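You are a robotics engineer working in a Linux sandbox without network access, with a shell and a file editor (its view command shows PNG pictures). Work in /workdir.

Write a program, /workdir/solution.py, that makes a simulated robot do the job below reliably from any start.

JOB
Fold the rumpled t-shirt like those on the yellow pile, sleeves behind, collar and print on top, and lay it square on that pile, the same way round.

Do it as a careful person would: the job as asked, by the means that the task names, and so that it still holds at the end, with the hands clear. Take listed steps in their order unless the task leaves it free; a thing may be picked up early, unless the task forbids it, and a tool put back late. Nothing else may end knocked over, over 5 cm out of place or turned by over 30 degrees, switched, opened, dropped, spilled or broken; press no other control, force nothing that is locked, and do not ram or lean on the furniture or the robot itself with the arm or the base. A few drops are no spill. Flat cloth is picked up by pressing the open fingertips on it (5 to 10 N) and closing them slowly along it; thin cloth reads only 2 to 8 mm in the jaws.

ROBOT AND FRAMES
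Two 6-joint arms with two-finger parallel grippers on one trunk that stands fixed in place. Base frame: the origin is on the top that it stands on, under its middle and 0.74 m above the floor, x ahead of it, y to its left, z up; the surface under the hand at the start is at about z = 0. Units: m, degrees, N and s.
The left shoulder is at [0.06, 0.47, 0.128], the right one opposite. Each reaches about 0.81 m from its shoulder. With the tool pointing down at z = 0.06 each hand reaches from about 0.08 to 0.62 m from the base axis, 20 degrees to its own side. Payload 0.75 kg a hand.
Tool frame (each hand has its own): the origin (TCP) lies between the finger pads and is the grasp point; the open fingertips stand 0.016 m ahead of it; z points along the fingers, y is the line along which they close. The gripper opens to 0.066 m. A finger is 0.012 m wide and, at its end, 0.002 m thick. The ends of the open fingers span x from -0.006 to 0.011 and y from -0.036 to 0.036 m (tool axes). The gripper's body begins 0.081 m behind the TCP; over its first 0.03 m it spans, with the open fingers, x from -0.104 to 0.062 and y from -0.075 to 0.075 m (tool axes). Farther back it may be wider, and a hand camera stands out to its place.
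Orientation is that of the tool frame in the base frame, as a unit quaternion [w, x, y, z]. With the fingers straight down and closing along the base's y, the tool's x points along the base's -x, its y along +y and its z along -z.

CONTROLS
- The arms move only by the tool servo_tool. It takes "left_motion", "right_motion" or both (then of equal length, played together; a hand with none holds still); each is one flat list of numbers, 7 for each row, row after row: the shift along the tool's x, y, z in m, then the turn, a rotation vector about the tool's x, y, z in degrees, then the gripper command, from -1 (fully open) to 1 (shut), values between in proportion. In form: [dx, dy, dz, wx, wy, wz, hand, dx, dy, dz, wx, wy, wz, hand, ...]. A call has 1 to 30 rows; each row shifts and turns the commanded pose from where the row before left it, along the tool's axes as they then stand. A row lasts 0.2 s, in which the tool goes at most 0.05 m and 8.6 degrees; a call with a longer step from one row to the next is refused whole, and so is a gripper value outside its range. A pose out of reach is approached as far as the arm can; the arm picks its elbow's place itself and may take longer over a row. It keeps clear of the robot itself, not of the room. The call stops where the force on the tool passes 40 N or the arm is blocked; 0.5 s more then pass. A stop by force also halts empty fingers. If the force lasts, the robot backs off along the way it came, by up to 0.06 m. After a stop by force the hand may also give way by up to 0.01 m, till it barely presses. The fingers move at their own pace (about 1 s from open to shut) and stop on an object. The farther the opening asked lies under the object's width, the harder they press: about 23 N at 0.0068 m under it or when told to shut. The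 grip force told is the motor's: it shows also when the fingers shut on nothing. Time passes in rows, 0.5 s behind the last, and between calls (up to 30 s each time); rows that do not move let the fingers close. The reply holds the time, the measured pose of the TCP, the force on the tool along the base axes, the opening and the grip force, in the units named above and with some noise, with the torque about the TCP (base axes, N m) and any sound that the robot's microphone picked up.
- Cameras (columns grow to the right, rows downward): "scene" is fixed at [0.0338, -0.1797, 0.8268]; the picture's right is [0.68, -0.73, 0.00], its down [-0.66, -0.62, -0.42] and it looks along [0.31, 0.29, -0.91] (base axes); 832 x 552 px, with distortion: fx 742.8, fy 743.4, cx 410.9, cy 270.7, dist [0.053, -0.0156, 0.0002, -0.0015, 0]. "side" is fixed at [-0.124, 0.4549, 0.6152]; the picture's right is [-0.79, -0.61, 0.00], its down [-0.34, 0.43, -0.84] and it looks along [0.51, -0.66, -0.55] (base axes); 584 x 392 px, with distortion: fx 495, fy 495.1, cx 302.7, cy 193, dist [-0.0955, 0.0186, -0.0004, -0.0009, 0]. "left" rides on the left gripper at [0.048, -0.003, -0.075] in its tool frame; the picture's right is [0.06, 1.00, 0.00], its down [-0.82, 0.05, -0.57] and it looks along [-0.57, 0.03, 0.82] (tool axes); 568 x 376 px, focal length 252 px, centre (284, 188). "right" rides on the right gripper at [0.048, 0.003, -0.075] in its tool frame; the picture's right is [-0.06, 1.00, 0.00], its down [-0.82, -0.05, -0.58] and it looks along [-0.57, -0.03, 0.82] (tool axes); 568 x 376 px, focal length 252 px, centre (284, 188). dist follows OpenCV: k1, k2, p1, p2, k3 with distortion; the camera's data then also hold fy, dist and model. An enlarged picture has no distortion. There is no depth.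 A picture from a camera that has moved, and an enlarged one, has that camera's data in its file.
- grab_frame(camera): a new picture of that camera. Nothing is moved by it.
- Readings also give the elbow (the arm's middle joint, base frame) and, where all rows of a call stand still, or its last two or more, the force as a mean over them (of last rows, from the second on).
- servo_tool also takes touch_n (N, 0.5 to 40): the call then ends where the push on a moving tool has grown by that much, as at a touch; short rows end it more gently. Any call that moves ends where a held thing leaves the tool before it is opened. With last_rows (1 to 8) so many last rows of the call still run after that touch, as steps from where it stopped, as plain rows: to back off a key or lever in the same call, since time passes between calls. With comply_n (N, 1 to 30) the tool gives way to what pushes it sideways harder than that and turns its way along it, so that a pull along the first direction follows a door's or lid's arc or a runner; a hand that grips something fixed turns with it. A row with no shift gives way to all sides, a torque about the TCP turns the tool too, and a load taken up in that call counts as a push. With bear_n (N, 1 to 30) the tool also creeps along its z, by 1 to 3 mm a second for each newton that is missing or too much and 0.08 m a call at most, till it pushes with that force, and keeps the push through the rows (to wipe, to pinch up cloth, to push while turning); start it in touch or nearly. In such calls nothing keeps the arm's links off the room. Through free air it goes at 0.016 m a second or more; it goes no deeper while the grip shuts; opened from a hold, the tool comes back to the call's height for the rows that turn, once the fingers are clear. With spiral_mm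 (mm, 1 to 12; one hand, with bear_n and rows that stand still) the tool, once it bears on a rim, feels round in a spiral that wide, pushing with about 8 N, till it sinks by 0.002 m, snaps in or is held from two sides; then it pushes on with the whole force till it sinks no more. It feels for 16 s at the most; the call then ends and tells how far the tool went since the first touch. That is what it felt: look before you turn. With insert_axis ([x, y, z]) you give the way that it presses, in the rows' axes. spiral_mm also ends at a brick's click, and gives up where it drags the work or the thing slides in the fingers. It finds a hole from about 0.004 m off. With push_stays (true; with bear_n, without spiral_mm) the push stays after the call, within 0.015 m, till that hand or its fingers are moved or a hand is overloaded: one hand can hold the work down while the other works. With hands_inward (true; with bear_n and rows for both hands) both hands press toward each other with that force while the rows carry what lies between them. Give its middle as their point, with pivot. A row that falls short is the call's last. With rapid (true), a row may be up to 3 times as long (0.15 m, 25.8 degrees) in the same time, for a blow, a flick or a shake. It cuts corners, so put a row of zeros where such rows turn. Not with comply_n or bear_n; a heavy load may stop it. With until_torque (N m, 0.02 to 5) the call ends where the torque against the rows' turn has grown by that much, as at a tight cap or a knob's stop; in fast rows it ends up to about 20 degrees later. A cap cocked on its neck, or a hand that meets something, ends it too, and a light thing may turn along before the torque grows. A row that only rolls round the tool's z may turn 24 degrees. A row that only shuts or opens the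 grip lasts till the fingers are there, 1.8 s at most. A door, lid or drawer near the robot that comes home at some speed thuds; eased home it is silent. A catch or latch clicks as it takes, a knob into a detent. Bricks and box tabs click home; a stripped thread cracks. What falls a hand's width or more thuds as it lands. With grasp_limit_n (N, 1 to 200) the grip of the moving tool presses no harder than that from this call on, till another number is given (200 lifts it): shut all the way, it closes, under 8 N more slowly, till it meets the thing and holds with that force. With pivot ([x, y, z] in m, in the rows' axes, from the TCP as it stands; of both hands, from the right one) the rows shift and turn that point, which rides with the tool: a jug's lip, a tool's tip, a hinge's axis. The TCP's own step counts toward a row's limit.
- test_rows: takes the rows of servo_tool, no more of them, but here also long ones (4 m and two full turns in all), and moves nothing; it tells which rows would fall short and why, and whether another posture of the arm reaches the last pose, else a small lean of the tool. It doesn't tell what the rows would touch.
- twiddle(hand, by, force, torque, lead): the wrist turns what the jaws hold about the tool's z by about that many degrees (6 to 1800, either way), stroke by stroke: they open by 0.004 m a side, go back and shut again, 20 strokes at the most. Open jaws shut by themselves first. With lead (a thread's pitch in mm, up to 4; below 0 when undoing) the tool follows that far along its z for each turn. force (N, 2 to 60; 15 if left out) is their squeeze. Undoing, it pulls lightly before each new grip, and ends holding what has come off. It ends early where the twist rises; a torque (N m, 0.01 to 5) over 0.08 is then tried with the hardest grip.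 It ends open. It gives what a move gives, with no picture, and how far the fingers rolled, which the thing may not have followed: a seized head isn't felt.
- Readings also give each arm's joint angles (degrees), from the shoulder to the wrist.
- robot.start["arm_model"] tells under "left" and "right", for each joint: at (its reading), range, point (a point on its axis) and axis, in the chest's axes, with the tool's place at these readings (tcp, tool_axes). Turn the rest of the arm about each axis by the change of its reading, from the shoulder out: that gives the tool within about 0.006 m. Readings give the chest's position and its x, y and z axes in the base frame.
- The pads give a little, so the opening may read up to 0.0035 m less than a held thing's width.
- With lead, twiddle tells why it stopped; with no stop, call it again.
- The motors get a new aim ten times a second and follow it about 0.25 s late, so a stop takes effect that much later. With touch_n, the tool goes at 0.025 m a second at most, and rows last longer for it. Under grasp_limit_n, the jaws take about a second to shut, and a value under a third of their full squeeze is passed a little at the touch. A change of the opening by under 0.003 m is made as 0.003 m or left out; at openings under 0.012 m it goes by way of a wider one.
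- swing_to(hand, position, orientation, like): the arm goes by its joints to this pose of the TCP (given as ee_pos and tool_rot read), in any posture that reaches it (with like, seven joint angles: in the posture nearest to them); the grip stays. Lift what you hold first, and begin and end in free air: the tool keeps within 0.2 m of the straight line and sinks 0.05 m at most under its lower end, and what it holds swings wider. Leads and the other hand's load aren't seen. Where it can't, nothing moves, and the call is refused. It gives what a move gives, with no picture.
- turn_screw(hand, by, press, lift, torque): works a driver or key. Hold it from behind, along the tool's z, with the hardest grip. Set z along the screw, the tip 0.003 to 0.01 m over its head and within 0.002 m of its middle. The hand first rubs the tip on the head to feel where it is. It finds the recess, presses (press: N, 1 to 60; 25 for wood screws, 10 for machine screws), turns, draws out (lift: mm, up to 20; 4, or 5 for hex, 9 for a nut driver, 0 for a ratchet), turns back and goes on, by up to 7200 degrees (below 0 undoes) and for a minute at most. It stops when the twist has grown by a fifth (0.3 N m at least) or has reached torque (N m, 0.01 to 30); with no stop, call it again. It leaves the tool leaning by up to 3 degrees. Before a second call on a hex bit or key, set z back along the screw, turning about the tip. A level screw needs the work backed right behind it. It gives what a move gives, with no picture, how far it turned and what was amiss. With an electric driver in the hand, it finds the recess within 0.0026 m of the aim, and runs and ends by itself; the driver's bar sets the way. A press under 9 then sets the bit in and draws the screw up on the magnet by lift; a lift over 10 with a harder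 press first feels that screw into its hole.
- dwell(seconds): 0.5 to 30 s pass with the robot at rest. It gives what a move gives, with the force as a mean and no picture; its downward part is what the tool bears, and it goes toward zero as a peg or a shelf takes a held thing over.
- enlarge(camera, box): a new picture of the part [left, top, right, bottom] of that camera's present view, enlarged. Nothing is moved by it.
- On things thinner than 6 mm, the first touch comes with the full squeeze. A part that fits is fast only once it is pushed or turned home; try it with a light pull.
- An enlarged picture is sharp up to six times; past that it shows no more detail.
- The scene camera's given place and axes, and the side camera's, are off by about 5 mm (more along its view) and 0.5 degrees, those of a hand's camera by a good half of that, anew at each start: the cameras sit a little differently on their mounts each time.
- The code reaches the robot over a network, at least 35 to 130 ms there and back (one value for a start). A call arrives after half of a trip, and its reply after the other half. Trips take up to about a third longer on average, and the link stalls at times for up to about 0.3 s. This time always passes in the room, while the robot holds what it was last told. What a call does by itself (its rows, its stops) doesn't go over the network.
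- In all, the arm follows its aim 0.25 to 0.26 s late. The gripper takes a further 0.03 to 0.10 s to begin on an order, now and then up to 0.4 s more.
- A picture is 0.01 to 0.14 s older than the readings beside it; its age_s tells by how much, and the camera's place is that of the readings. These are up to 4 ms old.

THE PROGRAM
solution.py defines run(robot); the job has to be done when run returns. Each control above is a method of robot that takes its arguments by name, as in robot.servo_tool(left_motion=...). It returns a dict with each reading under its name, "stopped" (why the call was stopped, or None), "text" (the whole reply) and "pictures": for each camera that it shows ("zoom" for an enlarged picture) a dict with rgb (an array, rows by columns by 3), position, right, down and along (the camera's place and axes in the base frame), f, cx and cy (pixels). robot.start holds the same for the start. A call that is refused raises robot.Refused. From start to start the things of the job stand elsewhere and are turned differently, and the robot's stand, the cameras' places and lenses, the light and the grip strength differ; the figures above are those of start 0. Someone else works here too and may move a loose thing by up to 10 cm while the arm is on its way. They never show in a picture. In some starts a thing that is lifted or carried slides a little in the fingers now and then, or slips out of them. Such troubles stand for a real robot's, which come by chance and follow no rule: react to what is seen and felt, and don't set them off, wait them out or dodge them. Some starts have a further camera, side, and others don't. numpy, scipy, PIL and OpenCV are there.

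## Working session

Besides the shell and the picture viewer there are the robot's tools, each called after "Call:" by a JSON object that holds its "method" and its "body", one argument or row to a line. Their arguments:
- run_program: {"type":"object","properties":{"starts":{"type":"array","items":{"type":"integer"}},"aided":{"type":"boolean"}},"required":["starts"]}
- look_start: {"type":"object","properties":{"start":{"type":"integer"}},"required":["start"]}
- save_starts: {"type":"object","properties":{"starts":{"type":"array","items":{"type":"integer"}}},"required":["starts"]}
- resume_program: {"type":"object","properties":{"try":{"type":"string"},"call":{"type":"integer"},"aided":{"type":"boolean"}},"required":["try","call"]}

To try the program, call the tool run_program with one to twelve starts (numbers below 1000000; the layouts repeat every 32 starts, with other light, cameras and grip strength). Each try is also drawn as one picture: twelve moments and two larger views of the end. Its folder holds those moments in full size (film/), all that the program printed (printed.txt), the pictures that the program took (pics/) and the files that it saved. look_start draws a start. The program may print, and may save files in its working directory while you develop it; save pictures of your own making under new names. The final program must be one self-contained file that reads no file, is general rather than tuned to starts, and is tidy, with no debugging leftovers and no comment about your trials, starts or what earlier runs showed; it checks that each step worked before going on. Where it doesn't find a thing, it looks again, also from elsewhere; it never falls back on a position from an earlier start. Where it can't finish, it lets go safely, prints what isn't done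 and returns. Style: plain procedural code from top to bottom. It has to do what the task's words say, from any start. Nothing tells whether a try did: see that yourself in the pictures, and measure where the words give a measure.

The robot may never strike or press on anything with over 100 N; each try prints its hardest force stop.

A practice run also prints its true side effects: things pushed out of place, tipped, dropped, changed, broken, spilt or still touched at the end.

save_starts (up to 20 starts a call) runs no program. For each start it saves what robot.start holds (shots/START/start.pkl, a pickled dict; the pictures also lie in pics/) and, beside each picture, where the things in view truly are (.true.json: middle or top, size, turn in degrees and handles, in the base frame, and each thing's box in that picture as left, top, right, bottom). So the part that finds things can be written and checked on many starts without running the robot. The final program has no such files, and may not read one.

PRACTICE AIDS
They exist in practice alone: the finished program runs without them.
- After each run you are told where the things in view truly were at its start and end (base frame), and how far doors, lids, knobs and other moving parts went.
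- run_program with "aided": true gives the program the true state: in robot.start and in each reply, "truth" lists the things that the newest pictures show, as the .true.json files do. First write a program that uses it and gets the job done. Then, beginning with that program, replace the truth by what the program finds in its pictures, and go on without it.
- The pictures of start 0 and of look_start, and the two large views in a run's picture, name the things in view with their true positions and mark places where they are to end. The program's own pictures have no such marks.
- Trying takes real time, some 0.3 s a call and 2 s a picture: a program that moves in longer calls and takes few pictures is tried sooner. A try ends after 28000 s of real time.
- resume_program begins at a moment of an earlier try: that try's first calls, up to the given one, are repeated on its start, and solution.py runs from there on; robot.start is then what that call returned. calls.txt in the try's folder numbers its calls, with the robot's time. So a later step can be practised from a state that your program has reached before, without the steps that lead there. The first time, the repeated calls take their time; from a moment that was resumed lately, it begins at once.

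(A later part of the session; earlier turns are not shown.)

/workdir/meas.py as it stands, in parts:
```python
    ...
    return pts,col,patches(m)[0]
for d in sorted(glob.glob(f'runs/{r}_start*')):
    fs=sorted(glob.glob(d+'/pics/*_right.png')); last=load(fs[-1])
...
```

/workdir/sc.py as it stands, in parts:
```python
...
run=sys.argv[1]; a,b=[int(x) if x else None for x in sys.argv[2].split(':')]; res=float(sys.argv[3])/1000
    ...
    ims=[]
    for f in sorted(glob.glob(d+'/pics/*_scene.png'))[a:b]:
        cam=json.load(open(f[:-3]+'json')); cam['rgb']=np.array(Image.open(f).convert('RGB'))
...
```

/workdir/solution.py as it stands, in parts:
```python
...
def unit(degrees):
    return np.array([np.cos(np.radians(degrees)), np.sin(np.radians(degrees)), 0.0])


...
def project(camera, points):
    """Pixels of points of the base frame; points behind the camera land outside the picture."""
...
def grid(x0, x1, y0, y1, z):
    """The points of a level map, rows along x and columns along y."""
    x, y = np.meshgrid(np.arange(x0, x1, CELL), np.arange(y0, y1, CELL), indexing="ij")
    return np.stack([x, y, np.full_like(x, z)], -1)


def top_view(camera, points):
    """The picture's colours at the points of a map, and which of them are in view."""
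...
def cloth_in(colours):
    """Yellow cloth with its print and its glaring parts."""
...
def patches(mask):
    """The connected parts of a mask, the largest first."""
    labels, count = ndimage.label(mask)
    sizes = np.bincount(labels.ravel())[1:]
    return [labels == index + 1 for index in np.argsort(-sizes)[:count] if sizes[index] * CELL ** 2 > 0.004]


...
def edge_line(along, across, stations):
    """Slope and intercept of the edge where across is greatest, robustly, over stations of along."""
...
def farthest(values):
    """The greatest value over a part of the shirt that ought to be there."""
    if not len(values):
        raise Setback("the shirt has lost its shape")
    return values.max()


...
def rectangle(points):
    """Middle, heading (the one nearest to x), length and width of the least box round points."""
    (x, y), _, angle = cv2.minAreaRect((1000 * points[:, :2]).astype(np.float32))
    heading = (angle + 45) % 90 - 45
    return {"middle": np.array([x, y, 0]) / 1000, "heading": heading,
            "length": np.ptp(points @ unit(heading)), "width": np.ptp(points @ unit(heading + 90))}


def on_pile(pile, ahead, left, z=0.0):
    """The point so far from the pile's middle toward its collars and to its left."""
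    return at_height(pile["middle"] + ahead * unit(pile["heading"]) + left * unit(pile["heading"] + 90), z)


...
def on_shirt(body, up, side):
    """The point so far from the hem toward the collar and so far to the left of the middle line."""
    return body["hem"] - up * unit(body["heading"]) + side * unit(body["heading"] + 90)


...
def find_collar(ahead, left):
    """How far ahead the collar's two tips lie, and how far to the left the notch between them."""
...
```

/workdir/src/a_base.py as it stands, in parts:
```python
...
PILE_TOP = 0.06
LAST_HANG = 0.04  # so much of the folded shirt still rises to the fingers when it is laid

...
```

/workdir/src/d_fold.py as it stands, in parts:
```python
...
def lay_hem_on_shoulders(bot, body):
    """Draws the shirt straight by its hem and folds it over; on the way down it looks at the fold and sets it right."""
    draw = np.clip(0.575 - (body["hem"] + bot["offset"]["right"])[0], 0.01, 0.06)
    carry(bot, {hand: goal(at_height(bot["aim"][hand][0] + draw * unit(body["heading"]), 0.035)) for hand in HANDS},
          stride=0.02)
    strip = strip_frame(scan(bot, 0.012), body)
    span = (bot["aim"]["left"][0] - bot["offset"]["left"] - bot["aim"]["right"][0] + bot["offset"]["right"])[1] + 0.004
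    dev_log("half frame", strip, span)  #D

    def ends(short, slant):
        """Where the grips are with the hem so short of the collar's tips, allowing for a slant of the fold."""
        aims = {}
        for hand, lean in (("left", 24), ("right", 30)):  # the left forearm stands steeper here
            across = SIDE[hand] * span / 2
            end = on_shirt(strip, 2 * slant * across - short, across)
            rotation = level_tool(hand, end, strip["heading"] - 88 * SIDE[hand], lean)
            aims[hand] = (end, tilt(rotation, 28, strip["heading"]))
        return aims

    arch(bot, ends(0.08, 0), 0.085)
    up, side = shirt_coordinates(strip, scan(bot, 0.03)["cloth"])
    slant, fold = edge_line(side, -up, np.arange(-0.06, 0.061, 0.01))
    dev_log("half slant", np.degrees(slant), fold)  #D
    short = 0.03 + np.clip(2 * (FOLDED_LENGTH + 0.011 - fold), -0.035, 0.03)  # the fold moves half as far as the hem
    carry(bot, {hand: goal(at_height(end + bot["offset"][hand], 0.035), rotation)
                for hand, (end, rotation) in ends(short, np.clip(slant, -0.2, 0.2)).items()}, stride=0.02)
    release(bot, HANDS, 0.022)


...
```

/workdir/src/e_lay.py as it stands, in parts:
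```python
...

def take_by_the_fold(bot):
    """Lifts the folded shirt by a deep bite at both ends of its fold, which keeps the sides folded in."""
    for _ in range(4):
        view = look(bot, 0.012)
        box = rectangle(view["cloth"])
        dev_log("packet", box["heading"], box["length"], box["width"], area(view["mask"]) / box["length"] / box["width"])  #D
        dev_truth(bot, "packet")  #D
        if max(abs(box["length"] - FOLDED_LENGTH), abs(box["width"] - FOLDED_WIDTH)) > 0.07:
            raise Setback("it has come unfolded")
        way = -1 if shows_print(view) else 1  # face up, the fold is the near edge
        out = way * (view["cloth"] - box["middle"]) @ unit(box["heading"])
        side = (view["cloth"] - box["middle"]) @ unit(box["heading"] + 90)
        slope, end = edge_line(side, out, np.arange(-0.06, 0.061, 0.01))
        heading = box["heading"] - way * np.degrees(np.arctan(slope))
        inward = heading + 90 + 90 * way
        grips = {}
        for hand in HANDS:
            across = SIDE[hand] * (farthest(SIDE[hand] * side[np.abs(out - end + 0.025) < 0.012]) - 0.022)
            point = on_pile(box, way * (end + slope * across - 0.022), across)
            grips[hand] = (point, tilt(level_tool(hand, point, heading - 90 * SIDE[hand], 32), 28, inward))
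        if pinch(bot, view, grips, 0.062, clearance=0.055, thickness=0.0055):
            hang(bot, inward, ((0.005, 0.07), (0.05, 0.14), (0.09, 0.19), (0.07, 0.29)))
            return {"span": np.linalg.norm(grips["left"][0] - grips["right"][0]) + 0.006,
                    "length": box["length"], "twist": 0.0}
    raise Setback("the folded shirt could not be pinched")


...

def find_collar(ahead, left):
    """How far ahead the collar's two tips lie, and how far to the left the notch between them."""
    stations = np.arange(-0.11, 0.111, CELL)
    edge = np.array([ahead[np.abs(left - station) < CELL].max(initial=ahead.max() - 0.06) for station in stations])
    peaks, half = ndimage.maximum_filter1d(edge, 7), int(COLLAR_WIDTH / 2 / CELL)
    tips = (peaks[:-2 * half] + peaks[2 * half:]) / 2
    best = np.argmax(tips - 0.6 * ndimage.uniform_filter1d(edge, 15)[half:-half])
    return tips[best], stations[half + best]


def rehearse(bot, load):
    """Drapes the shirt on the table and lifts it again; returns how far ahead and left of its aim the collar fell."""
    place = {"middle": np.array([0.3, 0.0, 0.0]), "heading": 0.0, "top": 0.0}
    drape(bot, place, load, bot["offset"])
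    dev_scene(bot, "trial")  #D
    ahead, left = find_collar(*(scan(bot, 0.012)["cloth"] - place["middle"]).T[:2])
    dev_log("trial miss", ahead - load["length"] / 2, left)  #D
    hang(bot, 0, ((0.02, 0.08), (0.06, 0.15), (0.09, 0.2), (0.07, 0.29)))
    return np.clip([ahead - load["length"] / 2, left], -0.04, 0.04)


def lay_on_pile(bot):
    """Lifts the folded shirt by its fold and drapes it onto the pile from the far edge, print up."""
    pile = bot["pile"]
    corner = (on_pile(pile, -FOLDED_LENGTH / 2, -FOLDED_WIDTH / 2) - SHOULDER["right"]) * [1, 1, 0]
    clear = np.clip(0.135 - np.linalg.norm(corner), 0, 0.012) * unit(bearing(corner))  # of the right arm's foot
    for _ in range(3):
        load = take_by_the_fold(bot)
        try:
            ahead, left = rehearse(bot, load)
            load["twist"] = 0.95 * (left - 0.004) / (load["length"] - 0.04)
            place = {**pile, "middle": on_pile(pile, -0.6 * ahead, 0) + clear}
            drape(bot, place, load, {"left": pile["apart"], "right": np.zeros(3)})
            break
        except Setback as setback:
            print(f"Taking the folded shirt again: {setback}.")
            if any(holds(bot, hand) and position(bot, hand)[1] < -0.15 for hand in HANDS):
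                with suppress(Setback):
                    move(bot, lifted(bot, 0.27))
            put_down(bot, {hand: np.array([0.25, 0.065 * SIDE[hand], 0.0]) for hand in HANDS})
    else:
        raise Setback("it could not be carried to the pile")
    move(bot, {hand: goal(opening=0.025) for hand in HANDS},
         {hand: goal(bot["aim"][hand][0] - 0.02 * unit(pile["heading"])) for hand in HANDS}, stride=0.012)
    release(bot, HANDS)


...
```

View /workdir/v/a.png

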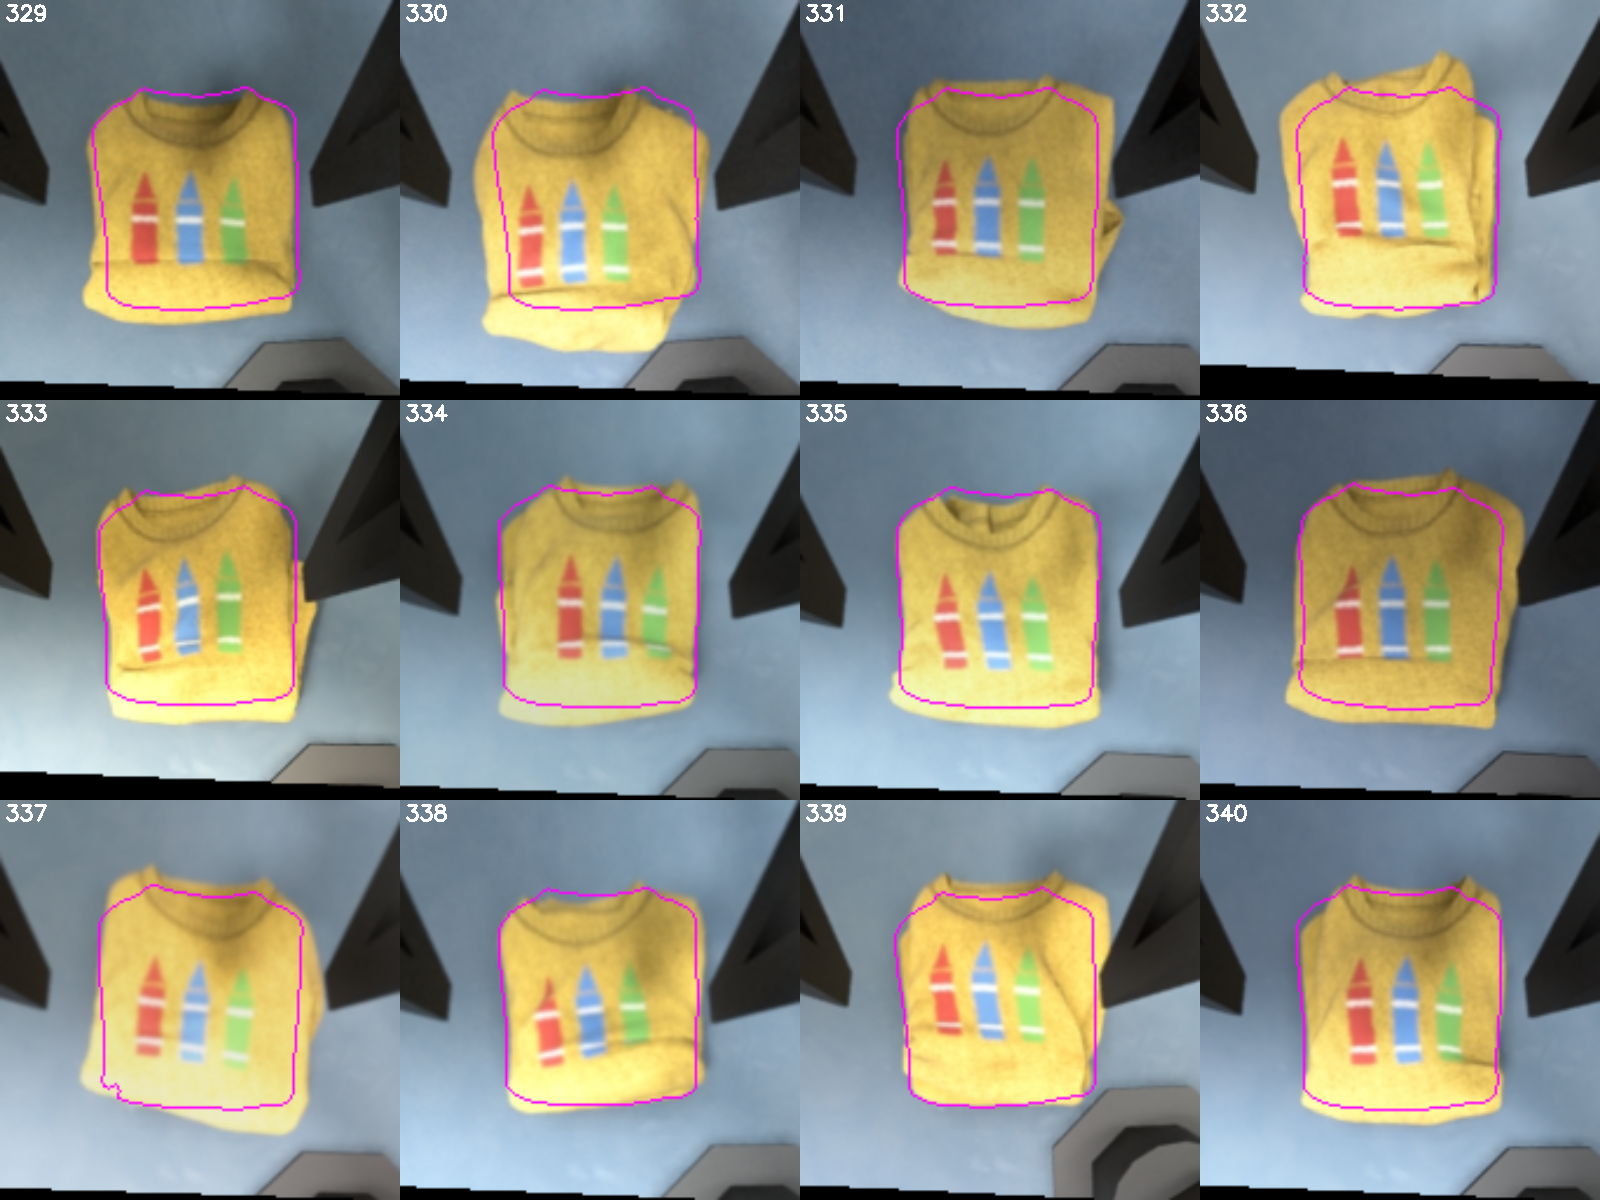

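View /workdir/runs/091_start329/film.png

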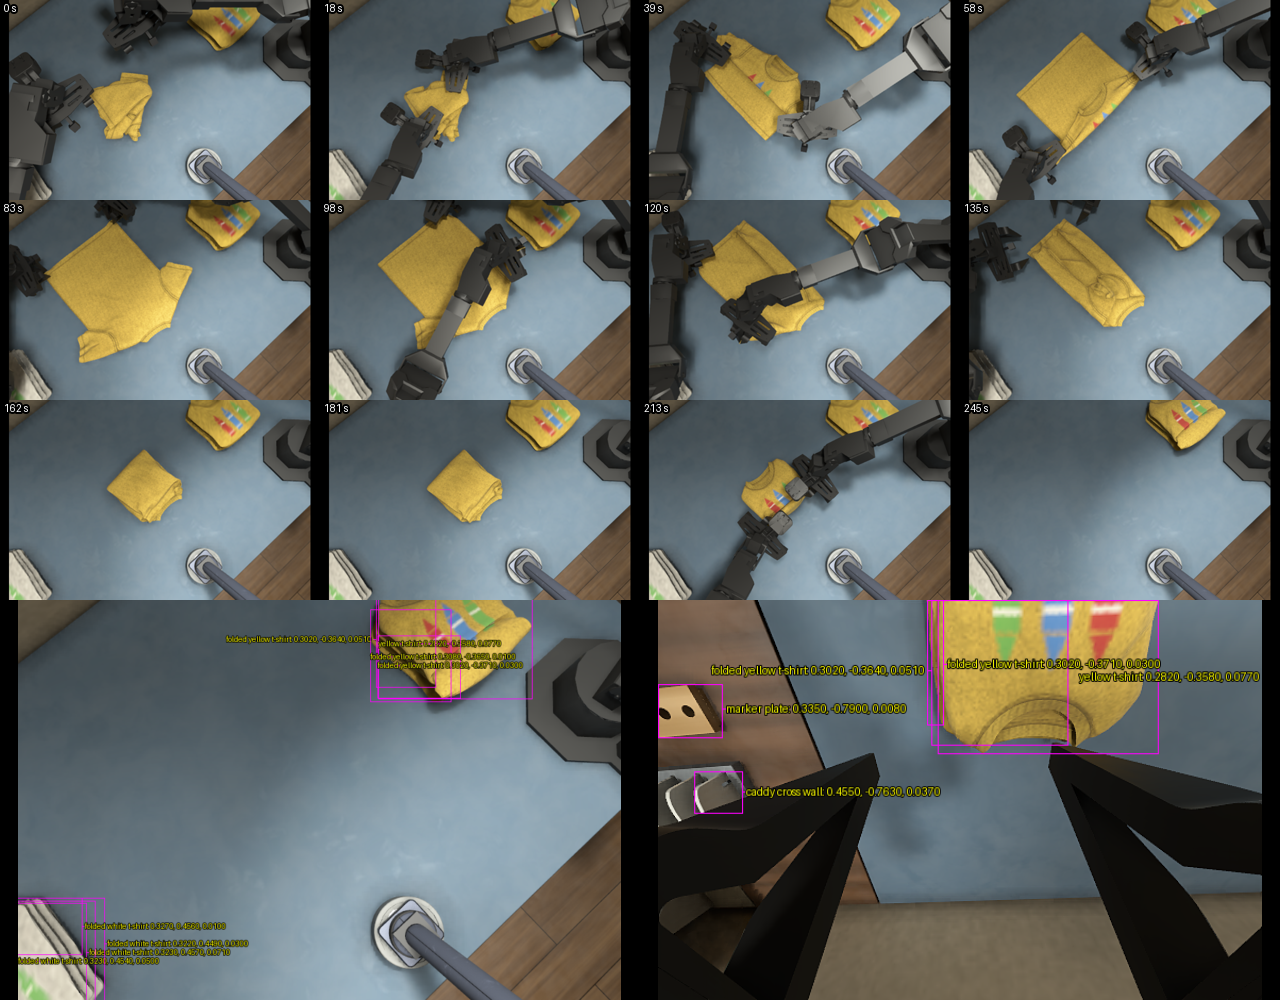

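```bash
cd /workdir && cat sc.py; cat > st.py <<'E'
import sys,glob,json,cv2,numpy as np
sys.path.insert(0,'/workdir')
from solution import *
r=sys.argv[1]; idx=[int(k) for k in sys.argv[2].split(',')]; starts=sys.argv[3:]
def load(f):
    c=json.load(open(f[:-4]+'.json')); c['rgb']=cv2.imread(f)[...,::-1].copy(); return c
cols=[]
for d in sorted(glob.glob(f'runs/{r}_start*')):
    if starts and d[-3:] not in starts: continue
    fs=sorted(glob.glob(d+'/pics/*_scene.png')); col=[]
    for k in idx:
        c=load(fs[k]); H=0.22 if k<-4 else 0.13
        pts=grid(0.1,0.62,-0.2,0.3,0.01); cc,ins=top_view(c,pts); ps=patches(cloth_in(cc)&ins)
        mid=pts[ps[0]].mean(0) if ps else np.array([.35,0,0])
        x,y=np.meshgrid(np.arange(H,-H,-0.001),np.arange(0.13,-0.13,-0.001),indexing='ij')
        px=project(c,np.stack([x+mid[0],y+mid[1],np.full_like(x,0.01)],-1))
        w=cv2.remap(c['rgb'],px[...,0],px[...,1],cv2.INTER_CUBIC)[...,::-1].copy()
        cv2.putText(w,d[-3:]+' '+fs[k].split('/')[-1][:3],(3,15),0,0.5,(255,255,255),1); col.append(w)
    cols.append(np.vstack(col))
cv2.imwrite('v/a.png',np.hstack(cols))
E
python3 st.py 091 -5,-2,-1 330 331 332 333 336 337 339
```

```text
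#!/usr/bin/env python3
# sc.py run n_last scale [starts]: top views of the last n scene pictures of each try
import sys,glob,json,cv2,numpy as np
from PIL import Image
exec(open('src/a_base.py').read())
run=sys.argv[1]; a,b=[int(x) if x else None for x in sys.argv[2].split(':')]; res=float(sys.argv[3])/1000
if run=='last': run=sorted(glob.glob('runs/*'))[-1].split('/')[1][:3]
ds=sorted([d for r in run.split(',') for d in glob.glob(f'runs/{r}_*')],key=lambda d:int(d.split('start')[1]))
if sys.argv[4:]: ds=[d for d in ds if d.split('start')[1] in sys.argv[4:]]
rows=[]
for d in ds:
    ims=[]
    for f in sorted(glob.glob(d+'/pics/*_scene.png'))[a:b]:
        cam=json.load(open(f[:-3]+'json')); cam['rgb']=np.array(Image.open(f).convert('RGB'))
        x,y=np.meshgrid(np.arange(0.15,0.6,res),np.arange(-0.16,0.16,res),indexing='ij')
        px=project(cam,np.stack([x,y,np.full_like(x,0.015)],-1))
        im=cv2.remap(cam['rgb'],px[...,0],px[...,1],cv2.INTER_CUBIC)[::-1,::-1,::-1].copy()
        cv2.putText(im,d.split('start')[1]+':'+f.split('/')[-1][:3],(2,12),0,.45,(255,255,255),1);ims.append(im)
    if not ims: continue
    r=np.hstack(ims)
    if rows and rows[-1].shape[1]+r.shape[1]<1950: rows[-1]=np.hstack([rows[-1],r])
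    else: rows.append(r)
w=max(r.shape[1] for r in rows)
cv2.imwrite('v/a.png',np.vstack([np.pad(r,((0,2),(0,w-r.shape[1]),(0,0))) for r in rows]))
```

View /workdir/v/a.png

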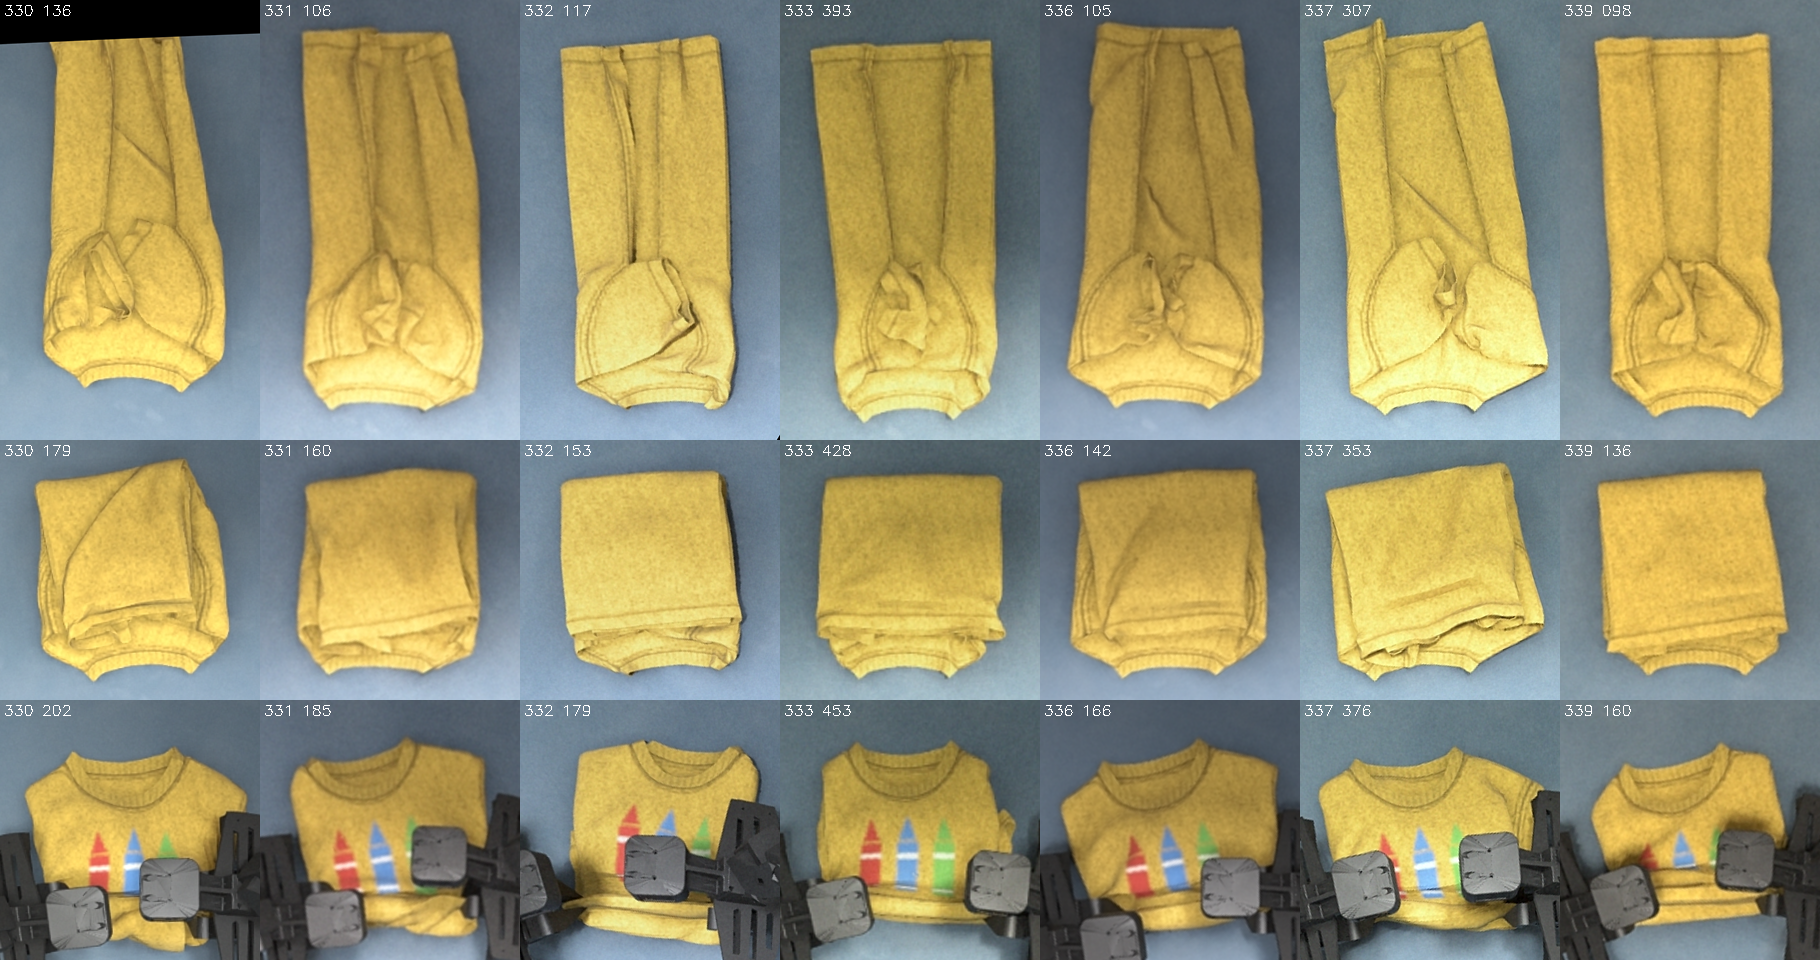

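```bash
cd /workdir && cat > sm.py <<'E'
import sys,glob,json,cv2,numpy as np
sys.path.insert(0,'/workdir')
from solution import *
def load(f):
    c=json.load(open(f[:-4]+'.json')); c['rgb']=cv2.imread(f)[...,::-1].copy(); return c
def cloth(f,z):
    pts=grid(0.1,0.65,-0.19,0.3,z); cc,ins=top_view(load(f),pts); return pts[patches(cloth_in(cc)&ins)[0]]*[1,1,0]
for r in sys.argv[1].split(','):
  for d in sorted(glob.glob(f'runs/{r}_start*')):
    if 'lies on' not in open(d+'/printed.txt').read() and 'square' not in open(d+'/printed.txt').read(): continue
    fs=sorted(glob.glob(d+'/pics/*_scene.png'))
    if r!='091': fs=fs[:-2]
    try:
        P=cloth(fs[-5],0.008); m=P.mean(0); h=0
        for _ in range(2):
            up,side=-(P-m)@unit(h),(P-m)@unit(h+90); end=up.max(); st=end-np.arange(0.04,0.29,0.01)
            sl,mid=np.subtract(edge_line(up,side,st),edge_line(up,-side,st))/2; h-=np.degrees(np.arctan(sl))
        up,side=-(P-m)@unit(h),(P-m)@unit(h+90)
        a,l=find_collar(up,side); side=side-l; dn=a-up
        w=[(round(1000*side[abs(dn-u)<.006].max()),round(1000*side[abs(dn-u)<.006].min())) for u in (0.06,0.12,0.2,0.28,0.35) if (abs(dn-u)<.006).any()]
        Q=cloth(fs[-2],0.012); b=rectangle(Q)
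        T=cloth(fs[-1],0.012); ta,tl=find_collar(*(T-[0.3,0,0]).T[:2])
        print(r,d.split('start')[1],'h %.0f'%h,w,'len %.0f'%(1000*dn.max()),'packet %.0f x %.0f h %.0f'%(1000*b['length'],1000*b['width'],b['heading']),'trial %.0f %.0f'%(1000*(ta-b['length']/2),1000*tl))
    except Exception as e: print(d,e)
E
python3 sm.py 091,089,090
```

```text
091 329 h 3 [(87, -77), (88, -83), (93, -85), (93, -84), (90, -78)] len 385 packet 201 x 180 h 7 trial -13 4
091 330 h 3 [(82, -101), (74, -101), (65, -89), (57, -80), (57, -70)] len 348 packet 211 x 187 h 5 trial -12 10
091 331 h 1 [(69, -107), (62, -106), (61, -107), (64, -98), (67, -85)] len 379 packet 201 x 181 h 1 trial -0 42
091 332 h 3 [(91, -66), (88, -65), (90, -68), (93, -68), (94, -65)] len 370 packet 199 x 175 h 4 trial 9 -50
091 333 h 3 [(75, -88), (70, -88), (74, -94), (81, -96), (83, -97)] len 377 packet 200 x 186 h 1 trial 9 8
091 334 h 4 [(95, -64), (95, -68), (98, -69), (100, -69), (99, -65)] len 387 packet 201 x 170 h 5 trial -9 -16
091 335 h 3 [(79, -86), (80, -90), (83, -92), (85, -93), (84, -86)] len 389 packet 200 x 178 h 4 trial -22 12
091 336 h -2 [(84, -106), (78, -104), (73, -99), (72, -90), (72, -78)] len 380 packet 203 x 197 h 2 trial -5 28
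091 337 h 6 [(72, -124), (67, -117), (62, -115), (62, -112), (64, -103)] len 395 packet 203 x 208 h 10 trial -3 34
091 338 h 3 [(72, -92), (73, -90), (76, -93), (76, -97), (72, -97)] len 378 packet 201 x 172 h 3 trial -26 -6
091 339 h 3 [(88, -82), (85, -83), (87, -79), (87, -83), (88, -85)] len 382 packet 203 x 184 h 2 trial -26 26
091 340 h -1 [(92, -68), (93, -72), (96, -73), (97, -72), (97, -67)] len 382 packet 201 x 169 h 2 trial -14 6
089 112 h -6 [(242, -75), (213, -71), (178, -60), (190, -54), (200, -43)] len 394 packet 234 x 177 h 29 trial -30 -40
089 123 h -8 [(229, -70), (203, -62), (186, -53), (201, -45), (203, -37)] len 394 packet 213 x 189 h 2 trial -19 32
089 128 h -4 [(211, -77), (207, -76), (161, -72), (170, -66), (175, -58)] len 395 packet 224 x 178 h 1 trial -25 -54
089 13 h -11 [(230, -77), (202, -65), (175, -60), (186, -50), (193, -41)] len 384 packet 212 x 195 h -4 trial -8 8
089 130 h -4 [(199, -69), (196, -65), (157, -64), (168, -61), (177, -54)] len 389 packet 212 x 170 h 0 trial -50 -68
089 131 h -8 [(235, -78), (204, -72), (176, -61), (189, -52), (192, -43)] len 387 packet 221 x 174 h 4 trial 5 -42
089 22 h -8 [(230, -66), (202, -59), (180, -49), (196, -44), (205, -34)] len 400 packet 220 x 193 h 1 trial -14 46
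089 30 h -9 [(158, -120), (102, -114), (117, -107), (136, -92), (103, -79)] len 396 packet 210 x 172 h 0 trial 20 20
089 7 h -3 [(225, -76), (208, -68), (179, -58), (192, -47), (200, -37)] len 389 packet 222 x 189 h 9 trial -16 -50
089 8 h -5 [(238, -72), (212, -57), (179, -45), (185, -34)] len 307 packet 209 x 189 h 10 trial -23 -2
090 130 h -7 [(231, -64), (203, -57), (177, -48), (192, -41), (196, -29)] len 384 packet 207 x 179 h -6 trial -36 -62
090 216 h 8 [(78, -77), (81, -81), (86, -82), (85, -87), (85, -89)] len 378 packet 213 x 182 h 5 trial -12 -54
090 7 h -8 [(233, -74), (205, -64), (177, -55), (192, -47), (201, -37)] len 381 packet 219 x 191 h 5 trial -19 -40
```

```bash
cd /workdir && python3 st.py 091 -7,-6,-5 330 331 332 333 336 337 339 && sed -i 's/H=0.22 if k<-4 else 0.13/H=0.22 if k<-4 else 0.13; W=0.25 if k<-5 else 0.13/' st.py && python3 - <<'E'
import subprocess
subprocess.run("python3 sc.py 091 -7:-4 1.6 330 331 332 333 336 337 339 329 334",shell=True,cwd='/workdir')
E
```

```text
(no output)
```

View /workdir/v/a.png

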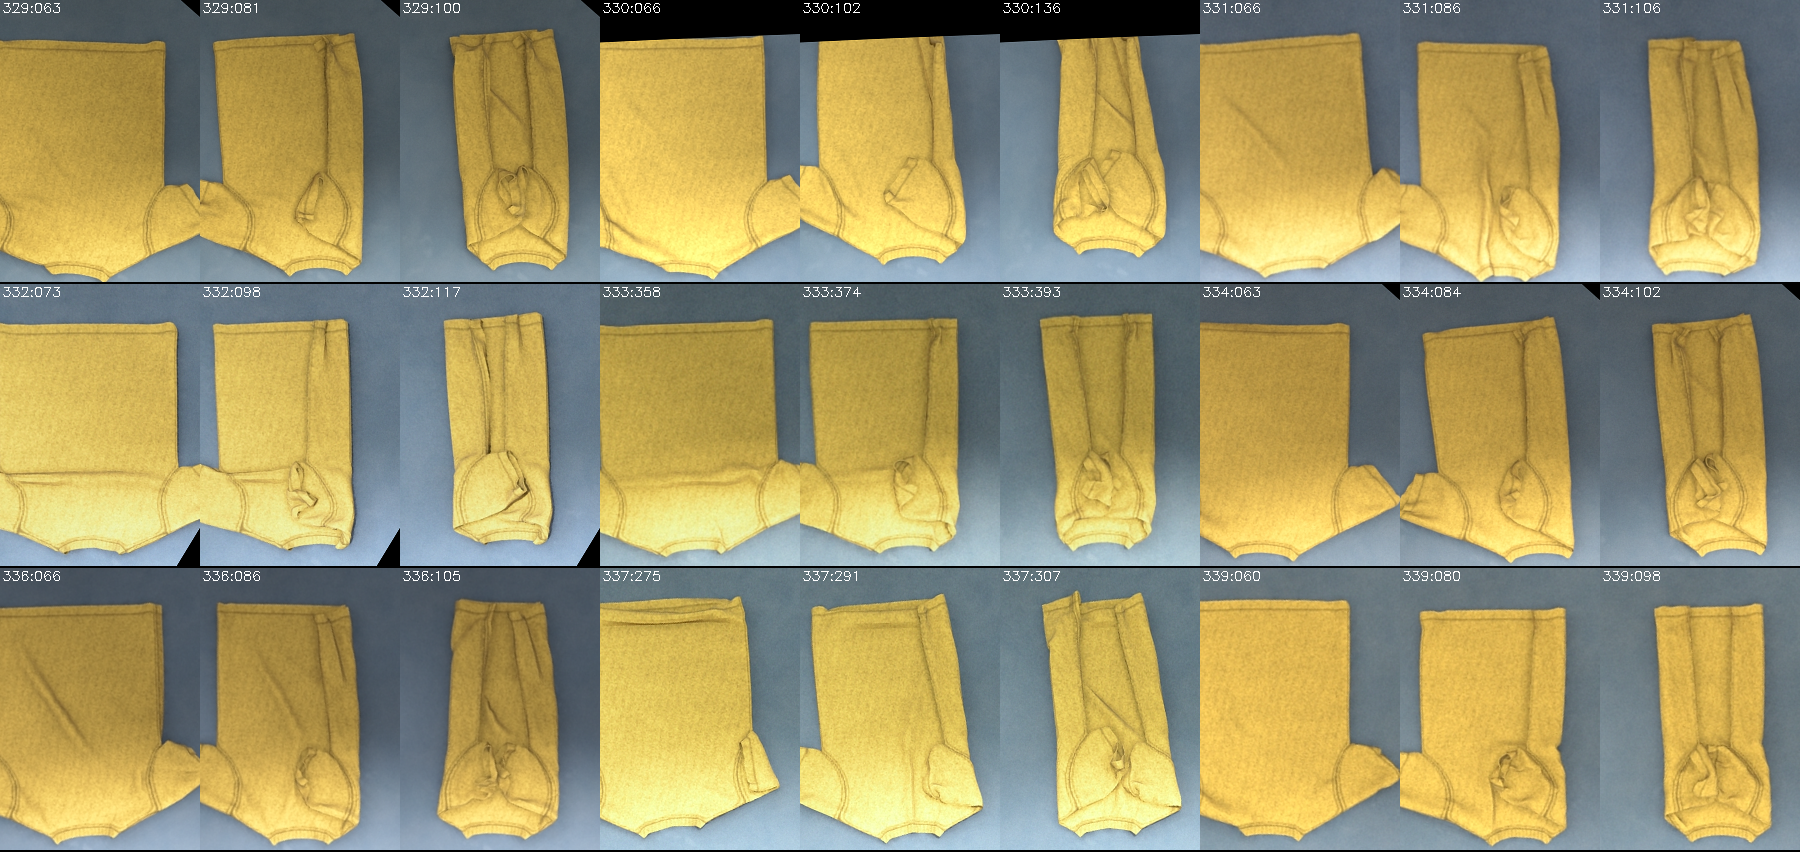

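```bash
cd /workdir && for d in runs/089_start* runs/090_start{7,130,216}; do echo "$d $(grep -hE 'trial miss|packet |half slant' $d/log.txt | grep -v own | cut -d' ' -f2- | cut -c1-60 | tr '\n' '|') $(tail -3 $d/log.txt | cut -c1-200 | grep -iE 'end|neck' | tail -1)"; done; cat > /tmp/off.py <<'E'
import sys,glob,json,cv2,numpy as np
sys.path.insert(0,'/workdir')
from solution import *
def load(f):
    c=json.load(open(f[:-4]+'.json')); c['rgb']=cv2.imread(f)[...,::-1].copy(); return c
for d in sorted(glob.glob('/workdir/runs/091_start*')):
    fs=sorted(glob.glob(d+'/pics/*_scene.png'))
    pts=grid(0.1,0.65,-0.19,0.3,0.012); cc,ins=top_view(load(fs[-2]),pts); C=pts[patches(cloth_in(cc)&ins)[0]]*[1,1,0]
    box=rectangle(C); out=(C-box['middle'])@unit(box['heading']); side=(C-box['middle'])@unit(box['heading']+90)
    tips,notch=find_collar(-out,side); band=side[np.abs(tips+out-0.06)<0.025]
    print(d[-3:],round(1000*tips),round(1000*notch),round(1000*(notch-(band.max()+band.min())/2)),round(1000*np.ptp(band)))
E
python3 /tmp/off.py
```

```text
runs/089_start112 half slant 2.5024 0.2053|packet 11.6336 0.2001 0.1814 0.9111|packet hem [[0.202, -0.021, 0.003], [0.218, -0.09, 0.009]] c|trial miss -0.0220 0.0320| #181 END top 0.1000 neck [98 13] hem [[72 5] [52 -53]] cuffs [[59 -14] [2 -14]] mid [-9 -6] corners [[-87 -80] [89 -81] [104 65] [-75 84]]
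runs/089_start115  
runs/089_start123 half slant 1.0979 0.2106|packet -1.0416 0.1953 0.1827 0.9280|packet hem [[0.209, 0.085, 0.008], [0.198, -0.014, 0.005]] c|trial miss -0.0077 -0.0140| #168 END top 0.0980 neck [86 -10] hem [[65 40] [61 -64]] cuffs [[26 -26] [24 3]] mid [-15 -3] corners [[-97 -78] [79 -85] [81 76] [-93 85]]
runs/089_start128 half slant -2.0450 0.2144|packet 3.0128 0.1975 0.1807 0.9311|packet hem [[0.195, 0.012, 0.003], [0.208, -0.044, 0.004]] c|trial miss -0.0158 0.0240| #166 END top 0.1000 neck [86 10] hem [[62 45] [63 -44]] cuffs [[27 9] [8 17]] mid [-15 11] corners [[-104 -62] [71 -81] [96 57] [-75 96]]
runs/089_start13 half slant 2.8022 0.2049|packet -2.3859 0.2012 0.1877 0.8999|packet hem [[0.226, 0.053, 0.01], [0.227, -0.06, 0.012]] cuf|trial miss 0.0034 -0.0040| #171 END top 0.1040 neck [93 9] hem [[41 32] [47 -80]] cuffs [[6 -45] [-3 20]] mid [-19 -10] corners [[-97 71] [-94 -89] [88 -85] [96 62]]
runs/089_start130 half slant 1.3385 0.2041|packet -2.4367 0.2001 0.1689 0.9345|packet hem [[0.216, 0.08, 0.006], [0.212, 0.026, 0.004]] cuf|trial miss -0.0111 0.0080| #177 END top 0.0990 neck [86 -10] hem [[53 13] [35 -101]] cuffs [[35 -20] [12 -25]] mid [-19 -6] corners [[-110 -66] [75 -93] [78 75] [-89 85]]
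runs/089_start131 half slant 3.9222 0.2059|packet 3.0128 0.2046 0.1996 0.8751|packet hem [[0.269, 0.06, 0.039], [0.243, -0.076, 0.016]] cu|trial miss 0.0007 -0.0200| #176 END top 0.1020 neck [106 -31] hem [[90 71] [55 -53]] cuffs [[35 -7] [33 8]] mid [3 -5] corners [[-98 -80] [94 -94] [103 60] [-53 94]]
runs/089_start21  #239 look t=336.6 err {left=[-0.004, 0.011, 0.0] right=[-0.003, 0.006, 0.0]} own [[0.5440 0.1670 0.0020] [0.5560 -0.1220 0.0120] [0.2570 -0.1900 0.0170] [0.2380 0.2140 0.0050]] neck [0.2600 0.0160 0.0
runs/089_start22 half slant 1.0065 0.2139|packet 2.4896 0.2023 0.1852 0.9240|packet hem [[0.215, 0.056, 0.006], [0.211, -0.037, 0.008]] c|trial miss -0.0072 -0.0220| #161 END top 0.1020 neck [85 -8] hem [[56 43] [39 -121]] cuffs [[1 9] [16 -20]] mid [-20 -8] corners [[-103 82] [-94 -84] [81 -93] [64 86]]
runs/089_start30 half slant 0.0026 0.2027|packet -0.7345 0.2028 0.1703 0.9162|packet hem [[0.23, 0.044, 0.009], [0.231, -0.038, 0.007]] cu|trial miss -0.0204 -0.0340| #234 END top 0.1010 neck [85 -20] hem [[52 36] [66 -49]] cuffs [[9 -59] [15 5]] mid [-14 -8] corners [[-85 -81] [86 -85] [86 62] [-96 75]]
runs/089_start7 half slant 2.1515 0.2120|packet 8.2759 0.2073 0.1876 0.9070|packet hem [[0.233, 0.009, 0.016], [0.268, -0.095, 0.01]] cu|trial miss -0.0056 -0.0080| #187 END top 0.1060 neck [88 -17] hem [[14 30] [3 -66]] cuffs [[12 -9] [17 22]] mid [-25 3] corners [[-108 -73] [66 -100] [95 58] [-86 103]]
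runs/089_start8 half slant -6.6361 0.2122|packet 7.1250 0.1967 0.1893 0.9066|packet hem [[0.195, 0.048, 0.008], [0.241, -0.013, 0.008]] c|trial miss -0.0064 0.0160| #301 END top 0.1010 neck [86 -26] hem [[59 15] [35 -24]] cuffs [[10 -39] [3 -2]] mid [-22 -5] corners [[-108 -76] [77 -92] [80 59] [-79 86]]
runs/090_start7 half slant 1.0220 0.2126|packet 8.3256 0.2030 0.1926 0.9175|packet hem [[0.228, 0.031, 0.01], [0.25, -0.051, 0.014]] cuf|trial miss 0.0025 -0.0100| #156 END top 0.1010 neck [96 -6] hem [[37 48] [16 -71]] cuffs [[14 6] [19 22]] mid [-20 5] corners [[-102 -74] [69 -98] [97 69] [-95 100]]
runs/090_start130 half slant 2.1109 0.1996|packet -3.8141 0.2008 0.1792 0.9126|packet hem [[0.228, 0.103, 0.011], [0.231, 0.015, 0.015]] cu|trial miss -0.0244 -0.0040| #178 END top 0.0960 neck [93 -1] hem [[76 58] [59 -89]] cuffs [[34 19] [18 -27]] mid [-9 -5] corners [[-88 84] [-87 -82] [90 -85] [78 82]]
runs/090_start216 half slant -0.1016 0.2096|packet 7.4314 0.1985 0.1743 0.9146|packet hem [[0.208, 0.0, 0.016], [0.23, -0.076, 0.026]] cuff|trial miss 0.0088 -0.0040| #169 END top 0.1010 neck [105 -18] hem [[75 39] [36 -71]] cuffs [[49 -31] [42 19]] mid [5 3] corners [[-95 -60] [100 -82] [118 54] [-65 92]]
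329 97 2 2 180
330 105 -4 -4 187
331 100 22 22 181
332 100 -16 -15 173
333 100 8 8 186
334 100 -22 -23 169
335 96 4 3 177
336 101 6 6 196
337 97 24 24 208
338 98 8 7 169
339 100 2 2 184
340 100 -4 -5 167
```

```bash
cd /workdir && python3 - <<'E'
def sub(f,a,b):
    s=open(f).read(); assert s.count(a)==1,(f,a,s.count(a)); open(f,'w').write(s.replace(a,b))
sub('src/d_fold.py','FOLDED_LENGTH + 0.011 - fold','FOLDED_LENGTH + 0.006 - fold')
e='src/e_lay.py'
sub(e,'''        inward = heading + 90 + 90 * way
''','''        inward = heading + 90 + 90 * way
        tips, notch = find_collar(-out, side)
        chest = side[np.abs(tips + out - 0.06) < 0.025]
        off_middle = np.clip(notch - (farthest(chest) - farthest(-chest)) / 2, -0.025, 0.025)
''')
sub(e,'''                    "length": box["length"], "twist": 0.0}''','''                    "length": box["length"], "collar off middle": off_middle, "twist": 0.0}''')
sub(e,'''    return np.clip([ahead - load["length"] / 2, left], -0.04, 0.04)''','''    return np.clip([ahead - load["length"] / 2, left - 0.8 * load["collar off middle"]], -0.04, 0.04)''')
sub(e,'returns how far ahead and left of its aim the collar fell."""','returns how far ahead and left of its aim the far end fell."""')
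sub(e,'on_pile(pile, -0.6 * ahead, 0) + clear','on_pile(pile, -0.95 * ahead - 0.005, 0) + clear')
# find_collar before its first use
s=open(e).read(); i=s.index('def find_collar'); j=s.index('def rehearse'); blk=s[i:j]; s=s[:i]+s[j:]
k=s.index('def take_by_the_fold'); open(e,'w').write(s[:k]+blk+s[k:])
E
./mk.sh && timeout 300 python3 dry.py 086_start22 "[1,2,3,4,5,6,7,8,9,9]" "(0.253,-0.265)" | tail -5; ./mk.sh final; awk 'length>120' solution.py; diff sol_v13.py solution.py; cp -r src src_v14; cp solution.py sol_v14.py
```

```text
The folded shirt lies on the yellow pile.
206.5 10
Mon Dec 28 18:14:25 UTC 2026
1037c1037
<     short = 0.03 + np.clip(2 * (FOLDED_LENGTH + 0.011 - fold), -0.035, 0.03)  # the fold moves half as far as the hem
---
>     short = 0.03 + np.clip(2 * (FOLDED_LENGTH + 0.006 - fold), -0.035, 0.03)  # the fold moves half as far as the hem
1066a1067,1076
> def find_collar(ahead, left):
>     """How far ahead the collar's two tips lie, and how far to the left the notch between them."""
>     stations = np.arange(-0.11, 0.111, CELL)
>     edge = np.array([ahead[np.abs(left - station) < CELL].max(initial=ahead.max() - 0.06) for station in stations])
>     peaks, half = ndimage.maximum_filter1d(edge, 7), int(COLLAR_WIDTH / 2 / CELL)
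>     tips = (peaks[:-2 * half] + peaks[2 * half:]) / 2
>     best = np.argmax(tips - 0.6 * ndimage.uniform_filter1d(edge, 15)[half:-half])
>     return tips[best], stations[half + best]
> 
> 
1079a1090,1092
>         tips, notch = find_collar(-out, side)
>         chest = side[np.abs(tips + out - 0.06) < 0.025]
>         off_middle = np.clip(notch - (farthest(chest) - farthest(-chest)) / 2, -0.025, 0.025)
1088c1101
<                     "length": box["length"], "twist": 0.0}
---
>                     "length": box["length"], "collar off middle": off_middle, "twist": 0.0}
1136,1145d1148
< def find_collar(ahead, left):
<     """How far ahead the collar's two tips lie, and how far to the left the notch between them."""
<     stations = np.arange(-0.11, 0.111, CELL)
<     edge = np.array([ahead[np.abs(left - station) < CELL].max(initial=ahead.max() - 0.06) for station in stations])
<     peaks, half = ndimage.maximum_filter1d(edge, 7), int(COLLAR_WIDTH / 2 / CELL)
<     tips = (peaks[:-2 * half] + peaks[2 * half:]) / 2
<     best = np.argmax(tips - 0.6 * ndimage.uniform_filter1d(edge, 15)[half:-half])
<     return tips[best], stations[half + best]
< 
< 
1147c1150
<     """Drapes the shirt on the table and lifts it again; returns how far ahead and left of its aim the collar fell."""
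---
>     """Drapes the shirt on the table and lifts it again; returns how far ahead and left of its aim the far end fell."""
1152c1155
<     return np.clip([ahead - load["length"] / 2, left], -0.04, 0.04)
---
>     return np.clip([ahead - load["length"] / 2, left - 0.8 * load["collar off middle"]], -0.04, 0.04)
1165c1168
<             place = {**pile, "middle": on_pile(pile, -0.6 * ahead, 0) + clear}
---
>             place = {**pile, "middle": on_pile(pile, -0.95 * ahead - 0.005, 0) + clear}
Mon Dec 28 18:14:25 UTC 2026
```

```bash
cd /workdir && python3 - <<'E'
def sub(f,a,b):
    s=open(f).read(); assert s.count(a)==1,(f,a,s.count(a)); open(f,'w').write(s.replace(a,b))
sub('src/d_fold.py','''            end = on_shirt(strip, 2 * slant * across - short, across)
''','''            end = on_shirt(strip, 2 * slant * across - short, across + HEM_LEAD)
''')
sub('src/a_base.py','''LAST_HANG =''','''HEM_LEAD = 0.006  # the hem is laid so far to the left, as it slides to the right when the shirt is draped
LAST_HANG =''')
E
./mk.sh && timeout 300 python3 dry.py 086_start22 "[1,2,3,4,5,6,7,8,9,9]" "(0.253,-0.265)" | tail -5; ./mk.sh final; awk 'length>120' solution.py; grep -c "dev_" solution.py; rm -rf src_v14; cp -r src src_v14; cp solution.py sol_v14.py
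```

```text
The folded shirt lies on the yellow pile.
206.5 10
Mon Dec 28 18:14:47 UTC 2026
0
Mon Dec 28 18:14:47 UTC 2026
```

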